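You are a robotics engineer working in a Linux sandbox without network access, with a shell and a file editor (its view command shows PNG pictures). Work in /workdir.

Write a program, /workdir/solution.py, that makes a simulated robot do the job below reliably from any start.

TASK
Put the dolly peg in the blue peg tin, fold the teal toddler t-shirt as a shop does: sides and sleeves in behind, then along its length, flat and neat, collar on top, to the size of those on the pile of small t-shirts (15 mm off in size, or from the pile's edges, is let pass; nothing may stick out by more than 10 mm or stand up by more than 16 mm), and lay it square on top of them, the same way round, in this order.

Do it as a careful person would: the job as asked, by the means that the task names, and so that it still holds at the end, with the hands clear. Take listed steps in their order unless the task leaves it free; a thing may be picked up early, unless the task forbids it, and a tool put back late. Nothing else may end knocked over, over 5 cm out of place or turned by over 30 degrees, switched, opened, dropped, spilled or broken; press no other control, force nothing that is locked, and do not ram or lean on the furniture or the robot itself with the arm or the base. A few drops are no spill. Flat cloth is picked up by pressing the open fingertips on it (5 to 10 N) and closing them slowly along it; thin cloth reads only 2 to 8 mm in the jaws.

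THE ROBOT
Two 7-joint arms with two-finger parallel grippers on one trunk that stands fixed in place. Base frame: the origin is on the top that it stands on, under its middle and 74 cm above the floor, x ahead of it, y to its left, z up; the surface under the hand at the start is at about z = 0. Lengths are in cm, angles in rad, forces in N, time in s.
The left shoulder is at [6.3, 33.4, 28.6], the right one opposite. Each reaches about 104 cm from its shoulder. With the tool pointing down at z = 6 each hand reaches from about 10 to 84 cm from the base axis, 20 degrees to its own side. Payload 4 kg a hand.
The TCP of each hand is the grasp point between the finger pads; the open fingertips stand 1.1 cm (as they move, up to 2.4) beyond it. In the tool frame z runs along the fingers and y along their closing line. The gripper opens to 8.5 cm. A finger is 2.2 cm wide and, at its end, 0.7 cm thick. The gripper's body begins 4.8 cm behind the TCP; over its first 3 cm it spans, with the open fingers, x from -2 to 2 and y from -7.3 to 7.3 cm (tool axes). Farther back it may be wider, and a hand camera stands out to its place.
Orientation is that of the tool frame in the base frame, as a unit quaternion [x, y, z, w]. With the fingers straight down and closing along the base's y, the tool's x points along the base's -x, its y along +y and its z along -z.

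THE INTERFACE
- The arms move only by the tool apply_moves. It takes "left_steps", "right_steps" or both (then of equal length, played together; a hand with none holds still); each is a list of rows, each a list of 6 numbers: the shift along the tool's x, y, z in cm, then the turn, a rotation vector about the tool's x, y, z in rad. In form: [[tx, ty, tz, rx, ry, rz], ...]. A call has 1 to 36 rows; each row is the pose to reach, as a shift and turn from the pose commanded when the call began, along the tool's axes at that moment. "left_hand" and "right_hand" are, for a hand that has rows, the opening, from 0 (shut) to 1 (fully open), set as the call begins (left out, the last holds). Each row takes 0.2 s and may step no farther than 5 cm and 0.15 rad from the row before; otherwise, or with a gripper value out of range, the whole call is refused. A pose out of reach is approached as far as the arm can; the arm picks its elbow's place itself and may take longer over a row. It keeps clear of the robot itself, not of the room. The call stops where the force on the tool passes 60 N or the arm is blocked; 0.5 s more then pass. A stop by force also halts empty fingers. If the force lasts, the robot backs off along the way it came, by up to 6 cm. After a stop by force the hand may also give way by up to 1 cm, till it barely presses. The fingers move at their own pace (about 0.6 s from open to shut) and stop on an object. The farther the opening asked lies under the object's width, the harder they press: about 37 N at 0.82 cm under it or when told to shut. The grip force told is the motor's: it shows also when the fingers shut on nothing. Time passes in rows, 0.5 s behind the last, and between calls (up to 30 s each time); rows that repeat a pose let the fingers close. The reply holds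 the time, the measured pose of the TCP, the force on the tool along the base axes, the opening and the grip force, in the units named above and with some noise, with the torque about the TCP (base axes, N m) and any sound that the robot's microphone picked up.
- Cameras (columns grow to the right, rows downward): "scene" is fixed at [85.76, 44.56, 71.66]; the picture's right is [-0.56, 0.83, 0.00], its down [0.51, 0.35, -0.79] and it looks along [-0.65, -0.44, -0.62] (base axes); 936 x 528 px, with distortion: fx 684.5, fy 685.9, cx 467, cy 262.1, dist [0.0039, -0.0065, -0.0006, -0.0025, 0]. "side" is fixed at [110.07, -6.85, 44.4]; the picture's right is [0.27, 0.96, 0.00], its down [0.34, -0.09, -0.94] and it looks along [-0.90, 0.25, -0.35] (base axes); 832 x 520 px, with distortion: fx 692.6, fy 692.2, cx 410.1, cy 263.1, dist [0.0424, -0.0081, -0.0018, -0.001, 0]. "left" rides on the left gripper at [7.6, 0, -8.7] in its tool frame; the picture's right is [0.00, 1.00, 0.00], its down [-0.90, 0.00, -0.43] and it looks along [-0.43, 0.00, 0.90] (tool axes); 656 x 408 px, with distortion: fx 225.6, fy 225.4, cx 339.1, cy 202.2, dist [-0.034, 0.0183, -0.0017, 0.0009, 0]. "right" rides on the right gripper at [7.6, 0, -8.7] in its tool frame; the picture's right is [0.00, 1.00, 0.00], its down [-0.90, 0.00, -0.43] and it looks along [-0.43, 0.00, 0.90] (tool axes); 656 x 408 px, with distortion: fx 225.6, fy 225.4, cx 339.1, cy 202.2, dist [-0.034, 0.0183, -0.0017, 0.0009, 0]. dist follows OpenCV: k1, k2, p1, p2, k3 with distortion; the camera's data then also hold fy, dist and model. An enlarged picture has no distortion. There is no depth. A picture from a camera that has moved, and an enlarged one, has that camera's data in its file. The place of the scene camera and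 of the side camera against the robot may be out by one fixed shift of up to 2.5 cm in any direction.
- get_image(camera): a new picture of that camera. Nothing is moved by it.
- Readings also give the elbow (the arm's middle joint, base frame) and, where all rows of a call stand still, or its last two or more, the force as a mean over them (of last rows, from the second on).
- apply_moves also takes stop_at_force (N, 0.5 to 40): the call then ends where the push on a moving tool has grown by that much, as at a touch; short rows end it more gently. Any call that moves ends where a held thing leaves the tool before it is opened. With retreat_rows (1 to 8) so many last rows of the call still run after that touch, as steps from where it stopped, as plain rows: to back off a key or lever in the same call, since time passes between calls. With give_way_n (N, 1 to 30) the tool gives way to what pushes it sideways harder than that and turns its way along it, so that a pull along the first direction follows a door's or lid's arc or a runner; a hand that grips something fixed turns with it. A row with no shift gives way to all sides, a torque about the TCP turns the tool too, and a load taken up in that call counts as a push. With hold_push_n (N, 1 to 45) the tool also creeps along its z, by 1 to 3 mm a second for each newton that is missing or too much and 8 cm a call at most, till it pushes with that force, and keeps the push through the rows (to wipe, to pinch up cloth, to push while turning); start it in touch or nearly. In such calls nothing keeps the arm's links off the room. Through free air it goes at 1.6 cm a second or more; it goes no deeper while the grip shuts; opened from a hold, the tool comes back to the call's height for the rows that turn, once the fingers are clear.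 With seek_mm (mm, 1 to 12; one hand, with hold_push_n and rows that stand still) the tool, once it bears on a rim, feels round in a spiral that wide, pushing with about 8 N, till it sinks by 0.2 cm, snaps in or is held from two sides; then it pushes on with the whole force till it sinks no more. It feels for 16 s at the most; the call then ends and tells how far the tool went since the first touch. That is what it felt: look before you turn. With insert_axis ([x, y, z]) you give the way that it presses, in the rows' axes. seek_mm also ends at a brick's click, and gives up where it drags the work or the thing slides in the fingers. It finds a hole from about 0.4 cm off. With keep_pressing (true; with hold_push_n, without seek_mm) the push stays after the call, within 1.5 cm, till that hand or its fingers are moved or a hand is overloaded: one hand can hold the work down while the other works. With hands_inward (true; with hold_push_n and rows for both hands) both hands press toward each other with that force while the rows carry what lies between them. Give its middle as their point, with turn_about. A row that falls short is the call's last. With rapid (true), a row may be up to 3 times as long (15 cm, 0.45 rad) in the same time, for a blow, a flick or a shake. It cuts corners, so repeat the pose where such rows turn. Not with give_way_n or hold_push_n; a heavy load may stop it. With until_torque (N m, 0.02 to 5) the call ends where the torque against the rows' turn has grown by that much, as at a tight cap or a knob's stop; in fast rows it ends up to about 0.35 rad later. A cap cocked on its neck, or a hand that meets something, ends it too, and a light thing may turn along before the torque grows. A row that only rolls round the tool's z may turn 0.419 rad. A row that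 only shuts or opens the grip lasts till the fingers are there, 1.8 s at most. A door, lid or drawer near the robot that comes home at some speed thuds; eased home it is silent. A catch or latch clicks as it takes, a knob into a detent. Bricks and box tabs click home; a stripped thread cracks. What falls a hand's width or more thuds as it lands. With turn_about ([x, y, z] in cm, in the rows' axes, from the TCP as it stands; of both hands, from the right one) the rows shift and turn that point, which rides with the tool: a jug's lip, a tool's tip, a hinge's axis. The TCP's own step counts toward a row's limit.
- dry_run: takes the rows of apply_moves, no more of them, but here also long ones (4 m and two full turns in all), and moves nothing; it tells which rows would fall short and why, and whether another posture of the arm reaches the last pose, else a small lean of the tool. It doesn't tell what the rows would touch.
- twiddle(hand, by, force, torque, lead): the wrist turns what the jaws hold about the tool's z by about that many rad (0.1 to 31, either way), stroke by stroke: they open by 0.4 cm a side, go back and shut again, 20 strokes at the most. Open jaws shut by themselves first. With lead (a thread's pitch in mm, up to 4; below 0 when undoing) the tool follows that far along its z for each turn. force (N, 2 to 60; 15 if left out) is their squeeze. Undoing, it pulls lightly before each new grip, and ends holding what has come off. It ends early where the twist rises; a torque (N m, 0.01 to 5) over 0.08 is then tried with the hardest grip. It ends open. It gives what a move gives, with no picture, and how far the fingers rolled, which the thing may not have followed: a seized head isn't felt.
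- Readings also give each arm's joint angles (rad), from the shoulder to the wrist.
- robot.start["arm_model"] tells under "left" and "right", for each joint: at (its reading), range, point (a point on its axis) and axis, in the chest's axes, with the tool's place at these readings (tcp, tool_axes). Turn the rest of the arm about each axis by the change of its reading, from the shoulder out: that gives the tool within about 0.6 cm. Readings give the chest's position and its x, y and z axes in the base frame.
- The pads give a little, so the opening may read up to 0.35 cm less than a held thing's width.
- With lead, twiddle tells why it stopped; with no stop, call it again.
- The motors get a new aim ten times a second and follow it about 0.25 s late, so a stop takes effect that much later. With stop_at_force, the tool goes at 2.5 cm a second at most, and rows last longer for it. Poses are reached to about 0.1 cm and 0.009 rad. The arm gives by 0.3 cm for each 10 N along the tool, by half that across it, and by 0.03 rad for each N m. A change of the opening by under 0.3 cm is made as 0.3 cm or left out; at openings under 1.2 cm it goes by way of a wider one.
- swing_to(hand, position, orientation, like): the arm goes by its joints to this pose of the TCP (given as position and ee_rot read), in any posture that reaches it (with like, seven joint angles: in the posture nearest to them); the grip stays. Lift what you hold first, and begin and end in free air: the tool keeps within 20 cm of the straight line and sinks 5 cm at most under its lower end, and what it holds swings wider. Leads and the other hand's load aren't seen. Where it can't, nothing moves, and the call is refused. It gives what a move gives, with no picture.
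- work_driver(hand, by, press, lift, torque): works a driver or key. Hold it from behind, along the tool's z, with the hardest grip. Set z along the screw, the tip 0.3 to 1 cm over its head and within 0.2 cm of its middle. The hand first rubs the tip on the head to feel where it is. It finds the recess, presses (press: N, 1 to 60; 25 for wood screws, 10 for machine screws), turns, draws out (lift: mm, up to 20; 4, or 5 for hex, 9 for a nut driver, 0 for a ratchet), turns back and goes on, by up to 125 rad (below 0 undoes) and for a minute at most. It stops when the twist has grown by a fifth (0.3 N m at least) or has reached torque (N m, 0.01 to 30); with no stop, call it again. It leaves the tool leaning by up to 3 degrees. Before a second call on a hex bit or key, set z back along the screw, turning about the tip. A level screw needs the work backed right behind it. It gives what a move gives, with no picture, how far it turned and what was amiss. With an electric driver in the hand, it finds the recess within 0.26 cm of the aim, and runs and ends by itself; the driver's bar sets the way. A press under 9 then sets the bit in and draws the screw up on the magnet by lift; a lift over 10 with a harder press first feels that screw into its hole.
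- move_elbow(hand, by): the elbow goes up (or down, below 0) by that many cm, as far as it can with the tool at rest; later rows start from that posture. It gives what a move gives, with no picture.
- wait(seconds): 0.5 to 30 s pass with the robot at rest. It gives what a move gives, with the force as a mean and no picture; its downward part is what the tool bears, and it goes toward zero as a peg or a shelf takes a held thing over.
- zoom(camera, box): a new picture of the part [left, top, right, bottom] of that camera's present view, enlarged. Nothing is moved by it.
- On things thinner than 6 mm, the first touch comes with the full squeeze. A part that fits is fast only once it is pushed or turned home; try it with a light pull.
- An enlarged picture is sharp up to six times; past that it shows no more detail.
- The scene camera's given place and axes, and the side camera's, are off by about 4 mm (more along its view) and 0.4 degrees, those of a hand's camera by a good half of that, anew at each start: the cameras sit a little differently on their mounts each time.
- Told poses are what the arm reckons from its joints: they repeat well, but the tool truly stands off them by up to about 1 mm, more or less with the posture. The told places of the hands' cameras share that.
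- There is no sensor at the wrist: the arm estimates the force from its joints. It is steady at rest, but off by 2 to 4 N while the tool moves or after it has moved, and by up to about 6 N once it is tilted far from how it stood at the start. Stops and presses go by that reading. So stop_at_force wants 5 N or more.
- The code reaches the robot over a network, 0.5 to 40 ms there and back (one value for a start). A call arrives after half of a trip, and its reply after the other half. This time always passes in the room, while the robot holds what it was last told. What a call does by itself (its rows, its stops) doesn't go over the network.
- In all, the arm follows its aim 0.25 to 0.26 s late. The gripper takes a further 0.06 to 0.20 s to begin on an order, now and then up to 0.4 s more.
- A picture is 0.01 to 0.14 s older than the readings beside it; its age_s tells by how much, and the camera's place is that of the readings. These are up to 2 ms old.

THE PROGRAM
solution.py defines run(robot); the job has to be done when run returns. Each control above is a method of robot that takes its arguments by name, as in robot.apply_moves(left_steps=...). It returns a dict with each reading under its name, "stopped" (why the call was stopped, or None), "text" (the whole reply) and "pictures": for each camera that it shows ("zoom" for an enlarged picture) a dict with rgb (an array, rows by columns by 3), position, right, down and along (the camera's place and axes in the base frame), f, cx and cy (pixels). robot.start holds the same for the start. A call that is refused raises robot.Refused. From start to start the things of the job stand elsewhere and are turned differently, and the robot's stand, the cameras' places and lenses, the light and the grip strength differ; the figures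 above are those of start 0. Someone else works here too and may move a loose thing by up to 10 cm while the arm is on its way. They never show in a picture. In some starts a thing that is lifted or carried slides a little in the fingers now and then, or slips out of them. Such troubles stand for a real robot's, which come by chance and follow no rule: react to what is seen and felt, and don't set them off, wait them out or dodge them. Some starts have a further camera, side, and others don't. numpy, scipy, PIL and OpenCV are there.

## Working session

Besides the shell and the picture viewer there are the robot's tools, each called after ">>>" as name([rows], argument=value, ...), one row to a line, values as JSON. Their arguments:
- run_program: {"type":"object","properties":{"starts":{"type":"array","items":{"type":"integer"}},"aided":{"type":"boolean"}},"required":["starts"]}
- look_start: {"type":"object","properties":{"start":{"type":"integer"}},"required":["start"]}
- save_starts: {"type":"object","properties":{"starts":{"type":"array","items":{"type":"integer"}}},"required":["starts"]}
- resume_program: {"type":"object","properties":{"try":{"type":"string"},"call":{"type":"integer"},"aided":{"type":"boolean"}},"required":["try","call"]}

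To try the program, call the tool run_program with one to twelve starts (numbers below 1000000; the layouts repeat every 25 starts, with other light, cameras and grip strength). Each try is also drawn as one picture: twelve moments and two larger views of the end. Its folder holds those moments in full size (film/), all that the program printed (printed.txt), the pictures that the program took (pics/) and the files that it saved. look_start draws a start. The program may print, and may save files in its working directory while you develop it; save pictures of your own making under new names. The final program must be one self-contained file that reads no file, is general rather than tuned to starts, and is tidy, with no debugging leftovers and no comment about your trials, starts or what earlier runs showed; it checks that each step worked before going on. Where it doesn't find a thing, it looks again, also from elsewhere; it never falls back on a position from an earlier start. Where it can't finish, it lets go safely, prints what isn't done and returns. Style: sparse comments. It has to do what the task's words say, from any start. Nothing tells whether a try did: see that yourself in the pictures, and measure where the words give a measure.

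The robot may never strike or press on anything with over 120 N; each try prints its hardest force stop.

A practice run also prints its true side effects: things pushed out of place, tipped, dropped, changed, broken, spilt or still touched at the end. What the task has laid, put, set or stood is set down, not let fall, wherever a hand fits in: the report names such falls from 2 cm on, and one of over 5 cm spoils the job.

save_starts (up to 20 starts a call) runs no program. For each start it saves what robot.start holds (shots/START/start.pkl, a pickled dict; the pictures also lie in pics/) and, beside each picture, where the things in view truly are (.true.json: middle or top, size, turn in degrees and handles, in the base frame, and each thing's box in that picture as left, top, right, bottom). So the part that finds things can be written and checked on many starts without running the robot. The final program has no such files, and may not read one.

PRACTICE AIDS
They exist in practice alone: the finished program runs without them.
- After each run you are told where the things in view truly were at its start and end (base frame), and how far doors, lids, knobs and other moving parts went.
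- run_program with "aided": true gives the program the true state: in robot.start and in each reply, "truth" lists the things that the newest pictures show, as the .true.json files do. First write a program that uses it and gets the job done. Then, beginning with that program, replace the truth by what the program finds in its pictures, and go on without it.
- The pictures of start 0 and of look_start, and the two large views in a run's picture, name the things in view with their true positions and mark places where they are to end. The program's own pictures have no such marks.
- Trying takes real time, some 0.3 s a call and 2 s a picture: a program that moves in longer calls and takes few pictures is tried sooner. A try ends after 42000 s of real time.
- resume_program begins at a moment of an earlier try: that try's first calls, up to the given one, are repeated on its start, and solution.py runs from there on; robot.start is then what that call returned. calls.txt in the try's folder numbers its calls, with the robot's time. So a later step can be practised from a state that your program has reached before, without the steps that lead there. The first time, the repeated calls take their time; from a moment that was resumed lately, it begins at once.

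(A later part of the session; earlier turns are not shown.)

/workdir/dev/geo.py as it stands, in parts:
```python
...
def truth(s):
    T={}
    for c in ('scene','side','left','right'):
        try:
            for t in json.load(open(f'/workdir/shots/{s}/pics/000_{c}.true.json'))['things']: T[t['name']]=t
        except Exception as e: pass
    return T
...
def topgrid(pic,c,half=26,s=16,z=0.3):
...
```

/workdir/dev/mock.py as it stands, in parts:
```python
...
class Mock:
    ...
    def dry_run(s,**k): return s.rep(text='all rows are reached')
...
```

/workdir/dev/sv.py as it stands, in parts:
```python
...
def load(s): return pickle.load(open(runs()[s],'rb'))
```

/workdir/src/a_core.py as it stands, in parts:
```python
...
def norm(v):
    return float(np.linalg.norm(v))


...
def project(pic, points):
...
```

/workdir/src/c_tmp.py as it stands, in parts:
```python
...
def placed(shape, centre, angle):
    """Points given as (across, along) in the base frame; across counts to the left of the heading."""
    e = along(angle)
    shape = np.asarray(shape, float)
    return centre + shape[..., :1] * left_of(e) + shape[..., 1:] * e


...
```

View /workdir/v/s.jpg

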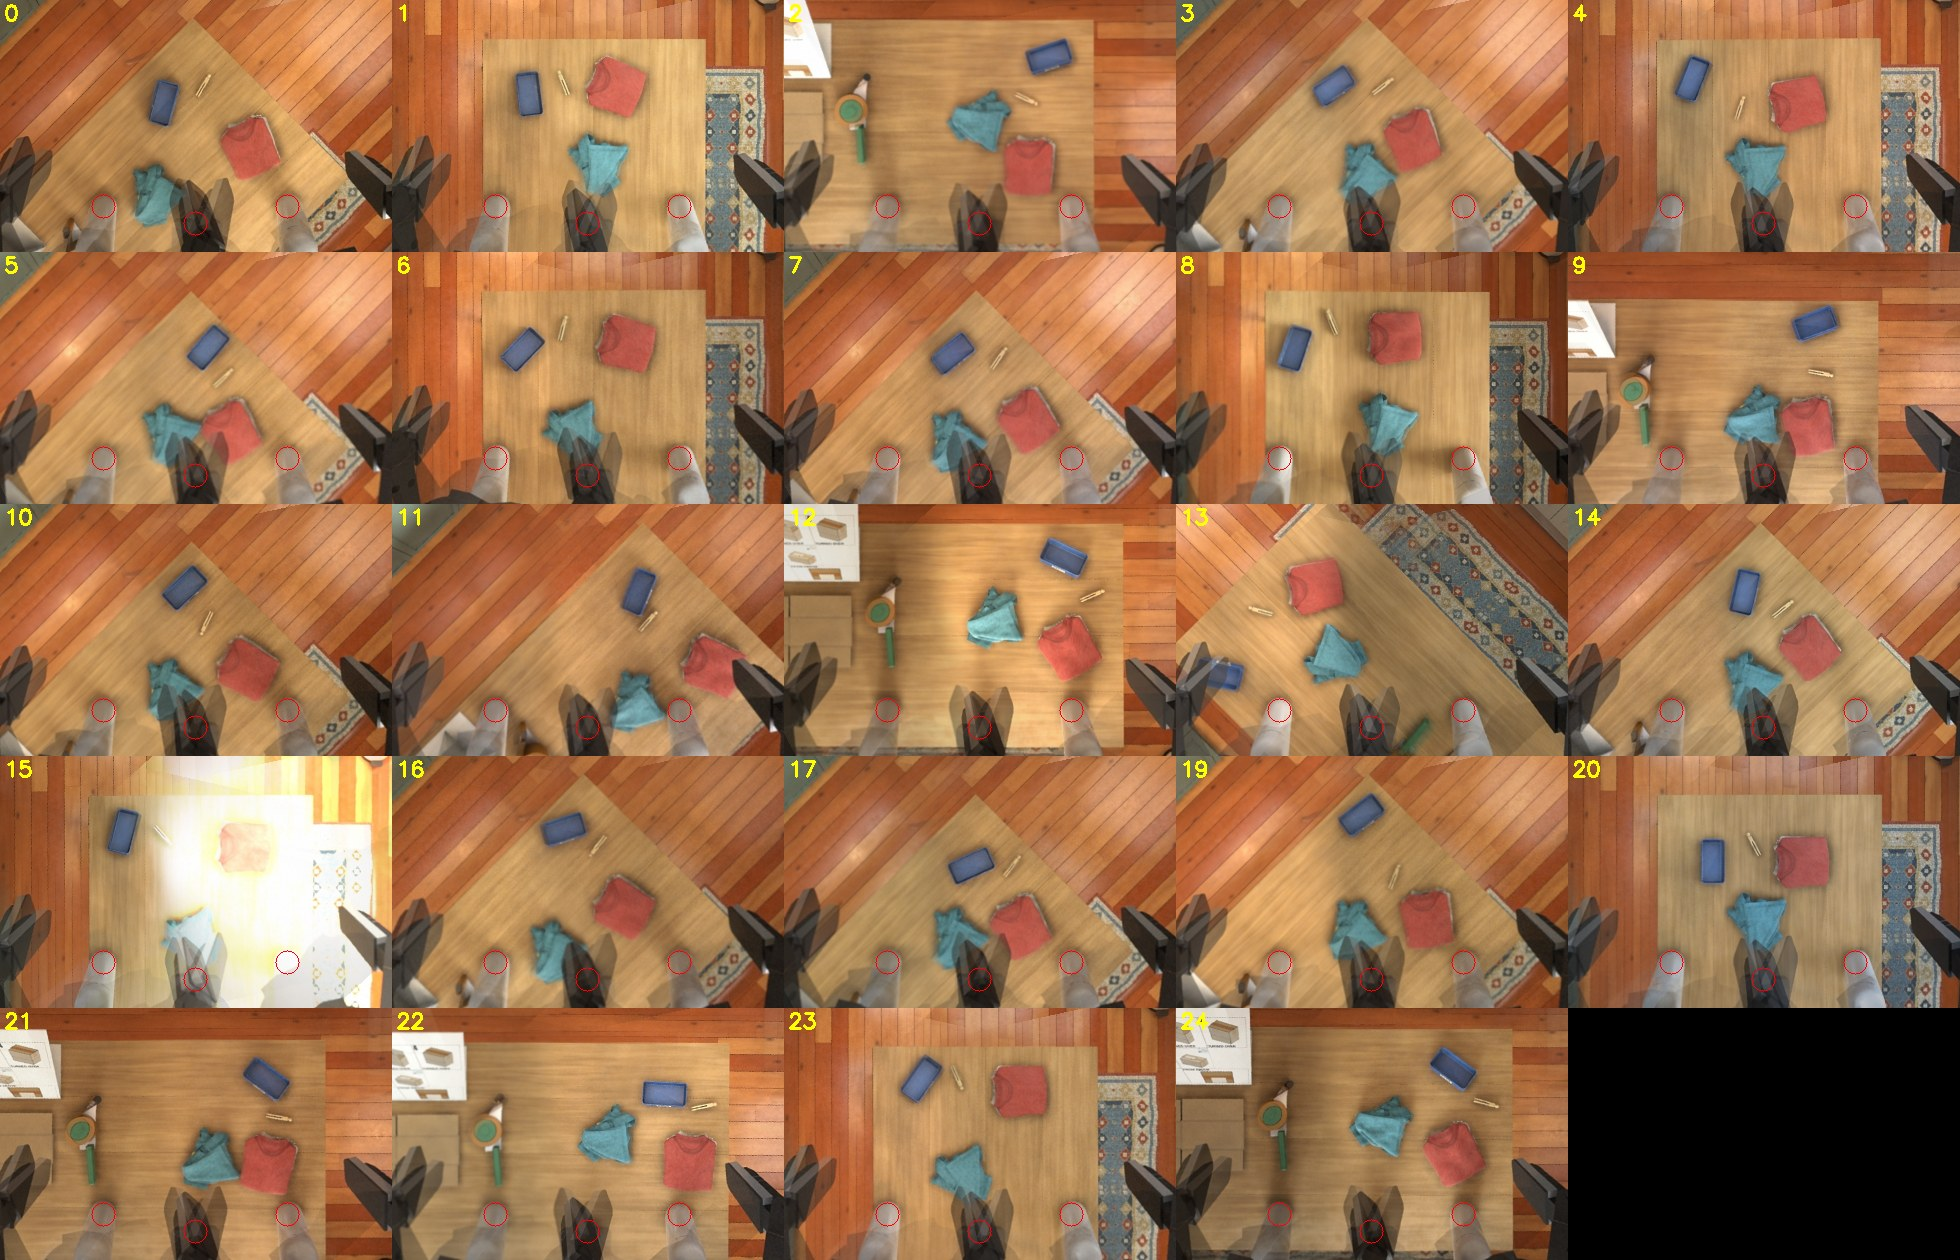

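```bash
cd /workdir; cat > solution.py <<'E'
import os,time
def run(robot):
    r=robot.dry_run(left_steps=[[0,0,10,0,0,0],[0,-45,10,0,0,0]],right_steps=[[0,0,10,0,0,0],[0,0,10,0,0,0]])
    print(os.getcwd(),r['text'],[k for k in r])
    t=time.time()
    r=robot.dry_run(left_steps=[[0,0,10,0,0,0],[0,-20,10,0,0,1]],right_steps=[[0,0,10,0,0,0],[0,0,10,0,0,0]])
    print(r['text'],time.time()-t)
E
```

```text
(no output)
```

>>> run_program(starts=[27,27], aided=true)

```text
start 27: the program ran to its end; ended at 0 s after 2 calls; force stops 0; side effects: none; picture: runs/012_start27/film.png
truly, at the start (base frame, cm): dolly peg middle [44.8, -16.9, 0.8], turned -115.0 degrees; peg tin top [59.0, -24.9, 0.4], turned -72.0 degrees; teal toddler t-shirt middle [37.8, -0.4, 2.3], its own corners (two of the hem, then the upper outer ends) [[28.7, -0.1, 0.2], [34.0, -7.5, 1.5], [41.0, -10.3, 1.1], [36.9, 10.3, 0.1]], the middle of its top edge [47.4, -6.3, 1.5], 24% lying open; blue peg tin middle [59.0, -24.9, 1.8], turned -72.0 degrees; folded red t-shirt middle [21.6, -17.6, 3.0], turned -91.0 degrees; folded cream t-shirt middle [22.2, -18.3, 1.0], turned -93.0 degrees
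truly, at the end (base frame, cm): dolly peg middle [44.8, -16.9, 0.8], turned -115.0 degrees; peg tin top [59.0, -24.9, 0.4], turned -72.0 degrees; teal toddler t-shirt middle [37.8, -0.4, 2.3], its own corners (two of the hem, then the upper outer ends) [[28.7, -0.1, 0.2], [34.0, -7.5, 1.5], [41.0, -10.3, 1.1], [36.9, 10.3, 0.1]], the middle of its top edge [47.4, -6.3, 1.5], 24% lying open; blue peg tin middle [59.0, -24.9, 1.8], turned -72.0 degrees; folded red t-shirt middle [21.6, -17.6, 3.0], turned -91.0 degrees; folded cream t-shirt middle [22.2, -18.3, 1.0], turned -93.0 degrees
/workdir/runs/012_start27 left hand would fall short: row 2 (row 2: the arm would meet the other arm; short by 17.5 cm and 0.0 rad; no clear posture reaches the last pose from here) ['stopped', 'text', 'left hand would fall short', 'truth', 'pictures']
every row is in reach 0.06605696678161621
```

```bash
cd /workdir; python3 - <<'E'
import sys,numpy as np,math,pickle
sys.path.insert(0,'dev'); sys.path.insert(0,'.')
from geo import truth
for l in range(25):
    T=truth(l); p=T['folded red t-shirt']; R=np.array(p['centre'][:2]); a=math.radians(p['yaw']+90); d=np.array([math.cos(a),math.sin(a)]); w=np.array([-d[1],d[0]])
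    s=pickle.load(open(f'shots/{l}/start.pkl','rb')); B={h:np.array(s['arm_model'][h]['point'][0][:2]) for h in('left','right')}
    f=lambda q:f"({np.linalg.norm(q-B['left']):3.0f},{np.linalg.norm(q-B['right']):3.0f})"
    t=T['teal toddler t-shirt']
    print(l,R,round(math.degrees(a)),p['size'],'fold',f(R-8.5*d+7*w),f(R-8.5*d-7*w),'collar',f(R+7*d+7*w),f(R+7*d-7*w),'tee',t['centre'][:2],B['left'].round(1))
E
```

```text
0 [ 27.5 -19. ] 25 [18.0, 19.9, 2.0] fold ( 50, 20) ( 64, 17) collar ( 49, 34) ( 63, 33) tee [10.7, 15.0] [ 6. 33.]
1 [48.3 -9.9] 69 [18.0, 19.9, 2.0] fold ( 58, 37) ( 70, 48) collar ( 51, 50) ( 64, 58) tee [22.0, -3.6] [ 6. 33.]
2 [ 21.6 -17.6] -1 [18.0, 19.9, 2.0] fold ( 44, 24) ( 58, 11) collar ( 49, 32) ( 62, 24) tee [37.8, -0.4] [ 6. 33.]
3 [ 30.3 -14.7] 22 [18.0, 19.9, 2.0] fold ( 46, 26) ( 60, 21) collar ( 48, 39) ( 61, 36) tee [18.5, 3.2] [ 6. 33.]
4 [ 42.5 -12.1] 102 [18.0, 19.9, 2.0] fold ( 63, 33) ( 69, 47) collar ( 49, 39) ( 56, 51) tee [20.9, 2.7] [ 6. 33.]
5 [ 16.7 -12.8] 31 [18.0, 19.9, 2.0] fold ( 44, 22) ( 57, 12) collar ( 38, 33) ( 52, 27) tee [15.4, 9.6] [ 6. 33.]
6 [ 46.3 -13.5] 75 [18.0, 19.9, 2.0] fold ( 61, 34) ( 72, 46) collar ( 52, 45) ( 64, 55) tee [16.1, 5.3] [ 6. 33.]
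7 [ 20.6 -16.9] 36 [18.0, 19.9, 2.0] fold ( 49, 17) ( 62, 13) collar ( 43, 31) ( 57, 28) tee [12.9, 9.8] [ 6. 33.]
8 [49.2 -8.3] 94 [18.0, 19.9, 2.0] fold ( 62, 40) ( 71, 53) collar ( 50, 47) ( 60, 59) tee [19.3, -4.7] [ 6. 33.]
9 [ 18.7 -15.8] 11 [18.0, 19.9, 2.0] fold ( 44, 23) ( 58, 10) collar ( 45, 31) ( 58, 24) tee [21.4, 3.5] [ 6. 33.]
10 [ 21.5 -18. ] 61 [18.0, 19.9, 2.0] fold ( 55, 12) ( 64, 18) collar ( 43, 28) ( 54, 31) tee [14.1, 9.4] [ 6. 33.]
11 [ 22.6 -43.9] 68 [18.0, 19.9, 2.0] fold ( 82, 18) ( 90, 29) collar ( 69, 13) ( 77, 27) tee [9.9, -16.0] [ 6. 33.]
12 [ 29.1 -31.1] 31 [18.0, 19.9, 2.0] fold ( 64, 13) ( 77, 21) collar ( 60, 28) ( 74, 33) tee [38.8, -4.7] [ 6. 33.]
13 [50.1 20.2] 103 [18.0, 19.9, 2.0] fold ( 45, 58) ( 56, 70) collar ( 36, 68) ( 50, 79) tee [25.1, 13.1] [ 6. 33.]
14 [ 29.3 -15.7] 40 [18.0, 19.9, 2.0] fold ( 50, 21) ( 63, 22) collar ( 46, 36) ( 60, 37) tee [16.7, 5.7] [ 6. 33.]
15 [ 46.5 -17.4] 89 [18.0, 19.9, 2.0] fold ( 68, 34) ( 76, 48) collar ( 55, 41) ( 65, 53) tee [15.0, 0.8] [ 6. 33.]
16 [ 25.8 -12.7] 60 [18.0, 19.9, 2.0] fold ( 50, 19) ( 61, 24) collar ( 40, 34) ( 52, 37) tee [10.7, 12.6] [ 6. 33.]
17 [ 19.4 -14.5] 31 [18.0, 19.9, 2.0] fold ( 46, 20) ( 59, 13) collar ( 41, 32) ( 55, 28) tee [15.0, 8.9] [ 6. 33.]
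18 [ 25.2 -23.6] -19 [18.0, 19.9, 2.0] fold ( 49, 23) ( 61, 10) collar ( 59, 31) ( 70, 24) tee [41.7, 5.1] [ 6. 33.]
19 [ 22.4 -19.3] 10 [18.0, 19.9, 2.0] fold ( 47, 20) ( 61, 11) collar ( 49, 31) ( 63, 26) tee [18.0, 6.9] [ 6. 33.]
20 [ 41.7 -13.4] 92 [18.0, 19.9, 2.0] fold ( 62, 31) ( 70, 44) collar ( 49, 39) ( 58, 50) tee [21.3, 2.5] [ 6. 33.]
21 [ 24.7 -25.3] -11 [18.0, 19.9, 2.0] fold ( 51, 20) ( 64,  9) collar ( 59, 30) ( 71, 24) tee [25.6, -4.5] [ 6. 33.]
22 [ 25.8 -36.1] -4 [18.0, 19.9, 2.0] fold ( 63, 13) ( 76, 14) collar ( 68, 27) ( 81, 28) tee [34.9, -8.0] [ 6. 33.]
23 [ 49.5 -14. ] 92 [18.0, 19.9, 2.0] fold ( 67, 38) ( 75, 52) collar ( 54, 44) ( 64, 57) tee [20.0, 6.4] [ 6. 33.]
24 [ 28.3 -29.4] 29 [18.0, 19.9, 2.0] fold ( 61, 13) ( 75, 19) collar ( 59, 28) ( 72, 32) tee [38.6, -4.1] [ 6. 33.]
```

```bash
cd /workdir; python3 - <<'E'
import sys,numpy as np,math,pickle,cv2,glob
sys.path.insert(0,'dev'); sys.path.insert(0,'.')
import geo
ims=[]
for st,tag,c,h in (('27','v1_start',None,15),('27','v3_diag',(45,7),27),('27','v4_side1',(42,11),27)):
    v=pickle.load(open(f'runs/011_start{st}/{tag}.pkl','rb')); t=v['tee']; c=c or t['centre'][:2]
    s=660/(2*h); im=geo.topgrid(v['zoom'],c,h,s,0.6 if h<20 else 0.3)[:660,:660]
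    for n,p in zip(('H0','H1','S2','S3','N'),t['own_corners']+[t['neck']]):
        q=(int((c[1]+h-p[1])*s),int((c[0]+h-p[0])*s)); cv2.circle(im,q,4,(0,0,255),-1); cv2.putText(im,f'{n} {p[2]}',q,0,.5,(0,255,255),1)
    ims.append(im)
r2=[cv2.resize(cv2.imread(f),(660,380)) for f in (sorted(glob.glob('runs/011_start27/pics/*_side.png'))[2],sorted(glob.glob('runs/011_start27/pics/*_side.png'))[3],sorted(glob.glob('runs/011_start102/pics/*_side.png'))[3])]
cv2.imwrite('v/s.jpg',np.vstack([np.hstack(ims),np.hstack(r2)]),[1,90])
E
```

```text
(no output)
```

View /workdir/v/s.jpg

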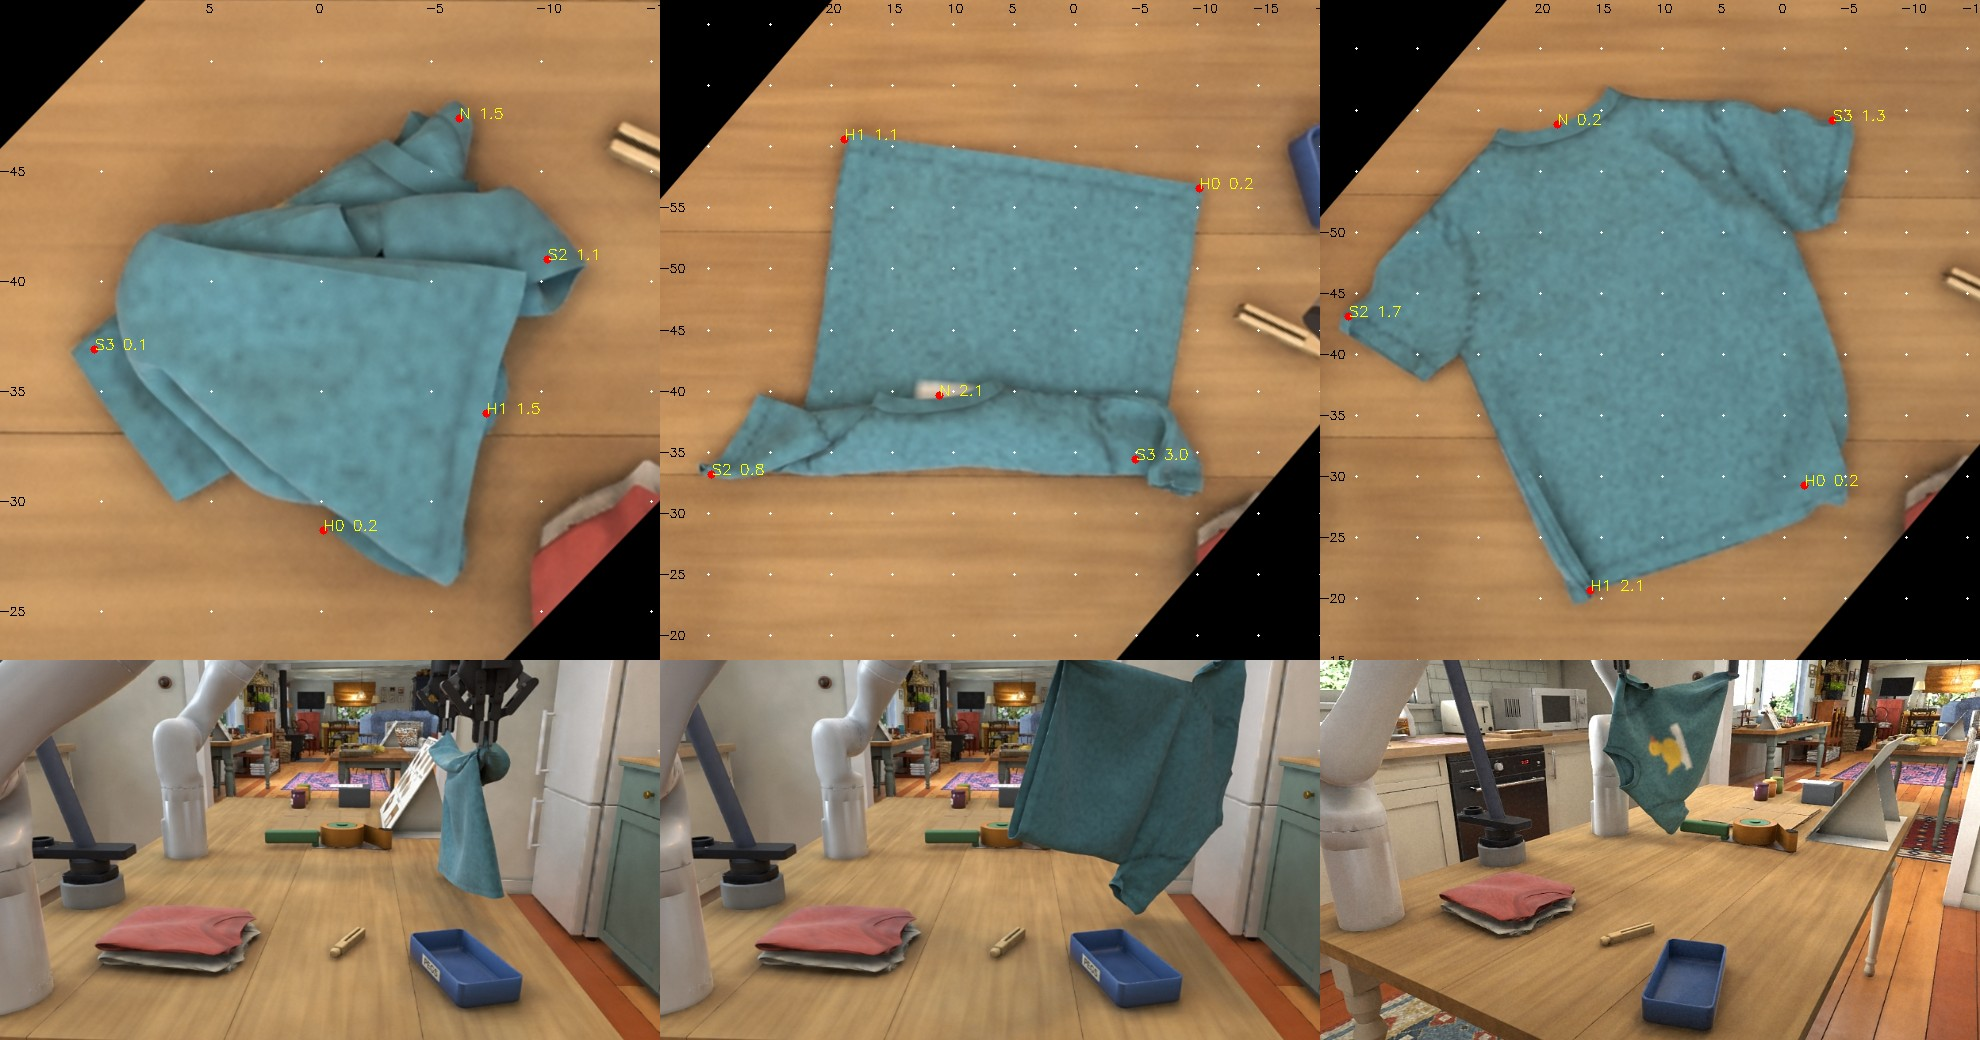

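```bash
cd /workdir; cat runs/011_start27/log.txt | grep '^\[' | cut -c1-150 | head -22; python3 - <<'E'
import sys,numpy as np,math,pickle,cv2,glob
sys.path.insert(0,'dev'); sys.path.insert(0,'.')
exec(open('src/a_core.py').read()+open('src/b_see.py').read()+open('src/c_tmp.py').read())
import geo,sv
def frame(pic,c,a,half,s,z):
    g=np.mgrid[half:-half:-1/s,half:-half:-1/s]; P=placed(np.stack([g[1],g[0]],-1),np.array(c),a)
    uv=np.nan_to_num(project(pic,np.dstack([P,np.full(P.shape[:2],z)])),nan=-9).astype(np.float32)
    return cv2.remap(pic['rgb'],uv[...,0],uv[...,1],cv2.INTER_CUBIC)[:,:,::-1].copy()
ims=[]
for st,tag,c,a in (('27','v4_side1',(41.6,11.6),21),('102','v4_side1',(40.2,8),196),('227','v5_side2',(44,8),-35)):
    v=pickle.load(open(f'runs/011_start{st}/{tag}.pkl','rb')); s=13; h=25
    im=frame(v['zoom'],c,math.radians(a),h,s,0.4)
    for x in range(-25,26,5):
        cv2.putText(im,str(x),(int((h-x)*s)-8,12),0,.4,(0,0,0),1); cv2.putText(im,str(x),(2,int((h-x)*s)+4),0,.4,(0,0,0),1)
        for y in range(-25,26,5): cv2.circle(im,(int((h-x)*s),int((h-y)*s)),1,(255,255,255),-1)
    ims.append(im)
row=[]
for l in (0,4,12):
    o=sv.load(l); p=o['truth']['folded red t-shirt']; row.append(frame(o['pile0'],p['centre'][:2],math.radians(p['yaw']+90),12.5,13,3.6))
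    cv2.rectangle(row[-1],(int(3.5*13),int(2.55*13)),(int(21.5*13),int(22.45*13)),(255,255,255),1)
for l in (0,11,15):
    o=sv.load(l); p=o['truth2']['dolly peg']; row.append(frame(o['peg0'],p['centre'][:2],math.radians(p['yaw']),12.5,13,0.8))
print(p,o['truth2']['blue peg tin'],o['peg0']['rgb'].shape)
cv2.imwrite('v/s.jpg',np.vstack([np.hstack(ims),np.hstack(row)]),[1,90])
E
```

```text
[   16r  18.8s] look start  | l [42.1, 48.1, 28.0] w8.53 g0.1 F[1.7, 0.4, 2.3] | r [35.6, -2.7, 45.6] w8.53 g0.1 F[0.7, -0.1, 1.3]
[   34r  23.9s] press  | l [42.0, 48.1, 28.0] w8.53 g0.0 F[1.7, 0.4, 2.4] | r [33.6, 8.6, 2.6] w2.97 g0.0 F[-0.2, -1.5, 5.1]
[   66r  25.8s] shut  | l [42.0, 48.1, 28.0] w8.53 g0.0 F[1.8, 0.5, 2.3] | r [33.6, 8.7, 2.7] w0.41 g21.7 F[0.8, -0.5, 4.2]
[  161r  31.2s] hang  | l [42.0, 48.1, 28.0] w8.53 g0.1 F[1.8, 0.5, 2.4] | r [42.0, 34.0, 45.8] w0.35 g21.6 F[-1.6, 1.4, -0.9]
[  291r  35.1s] laid  | l [42.0, 48.1, 28.0] w8.53 g0.1 F[1.8, 0.5, 2.4] | r [42.0, -9.8, 3.0] w0.35 g22.1 F[0.4, 1.8, 9.3]
[  376r  37.4s] open  | l [42.0, 48.1, 28.0] w8.53 g0.0 F[1.9, 0.6, 2.4] | r [42.0, -9.9, 3.2] w2.48 g0.0 F[-2.0, -1.6, 2.9]
[  420r  41.4s] look kite  | l [42.0, 48.1, 28.0] w8.53 g0.0 F[1.8, 0.6, 2.3] | r [40.8, 7.6, 45.6] w8.53 g0.1 F[-1.3, 0.0, 1.1]
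[  473r  47.1s] press  | l [41.2, 26.9, 2.6] w2.97 g0.2 F[0.9, 0.9, 7.2] | r [42.6, -10.8, 2.7] w3.0 g0.4 F[-0.8, 0.6, 7.8]
[  697r  52.6s] shut  | l [41.2, 26.9, 2.7] w0.43 g5.9 F[0.7, 0.2, 10.2] | r [42.8, -10.6, 2.8] w0.49 g21.7 F[1.3, 0.2, 8.3]
[  804r  56.5s] hang  | l [63.0, 28.8, 32.0] w0.41 g4.4 F[1.1, 0.5, 0.5] | r [63.0, -8.6, 31.9] w0.49 g21.9 F[0.2, -0.7, 0.1]
[  887r  59.5s] laid  | l [33.0, 28.9, 2.9] w0.41 g5.8 F[2.2, 0.7, 3.9] | r [33.0, -8.7, 2.9] w0.43 g21.7 F[0.6, -0.8, 3.8]
[  931r  61.4s] open  | l [33.1, 28.9, 2.9] w2.48 g0.1 F[1.9, 0.7, 3.4] | r [32.9, -8.6, 3.0] w2.43 g0.1 F[-0.2, -1.1, -0.1]
[  957r  66.8s] look diag  | l [42.0, 48.1, 28.1] w2.48 g0.0 F[2.2, -0.5, 2.0] | r [40.9, 7.6, 45.8] w8.48 g0.1 F[0.6, -1.0, 1.4]
[  989r  71.8s] press  | l [34.3, 29.5, 2.6] w3.0 g0.3 F[2.8, 2.6, 4.7] | r [59.7, 17.0, 2.7] w3.05 g0.0 F[-0.7, -0.1, 4.1]
[ 1107r  77.3s] shut  | l [34.3, 29.5, 2.6] w0.32 g21.6 F[1.5, 2.0, 5.7] | r [59.7, 17.0, 2.7] w0.32 g3.3 F[-0.2, 1.3, 3.7]
[ 1252r  83.8s] hang  | l [75.8, 1.1, 45.0] w0.24 g22.0 F[0.8, 0.8, 3.3] | r [51.6, -13.4, 45.0] w0.27 g3.1 F[0.3, -1.3, 0.8]
[ 1318r  87.4s] laid  | l [45.5, 31.8, 2.9] w0.27 g21.8 F[0.9, -0.8, 3.4] | r [21.1, 17.1, 2.8] w0.27 g2.7 F[0.5, -1.7, 3.0]
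[ 1341r  88.5s] open  | l [45.5, 31.8, 2.8] w2.43 g0.1 F[0.2, 0.6, 1.4] | r [21.1, 17.0, 2.8] w2.48 g0.1 F[-0.4, -0.6, 3.2]
[ 1367r  94.9s] look side1  | l [42.0, 48.2, 28.1] w2.48 g0.0 F[1.1, 1.2, 2.1] | r [40.8, 7.5, 45.7] w8.53 g0.0 F[0.9, 0.2, 0.3]
[ 1398r  99.8s] press  | l [29.6, -3.4, 2.7] w2.0 g0.2 F[-0.1, 3.9, 11.7] | r [57.2, -4.3, 2.6] w2.0 g0.4 F[-2.2, -0.7, 6.2]
[ 1537r 105.3s] shut  | l [29.8, -3.4, 2.7] w0.32 g8.3 F[2.3, 2.7, 10.9] | r [57.2, -4.2, 2.7] w0.27 g4.5 F[-1.8, 2.1, 5.5]
[ 1653r 111.6s] hang  | l [75.8, 1.2, 44.9] w0.24 g6.6 F[-0.8, 2.7, 2.5] | r [51.8, -13.2, 44.9] w0.27 g5.1 F[-0.3, -0.6, 1.0]
{'name': 'dolly peg', 'centre': [51.4, 11.8, 0.8], 'size': [9.0, 1.4, 1.5], 'yaw': -138.0, 'tilt': 0, 'foot_top_z': [0.0, 1.5]} {'name': 'blue peg tin', 'centre': [52.6, 25.9, 1.8], 'size': [15.0, 8.0, 3.5], 'yaw': -14.0, 'tilt': 0, 'foot_top_z': [0.0, 3.5]} (412, 656, 3)
```

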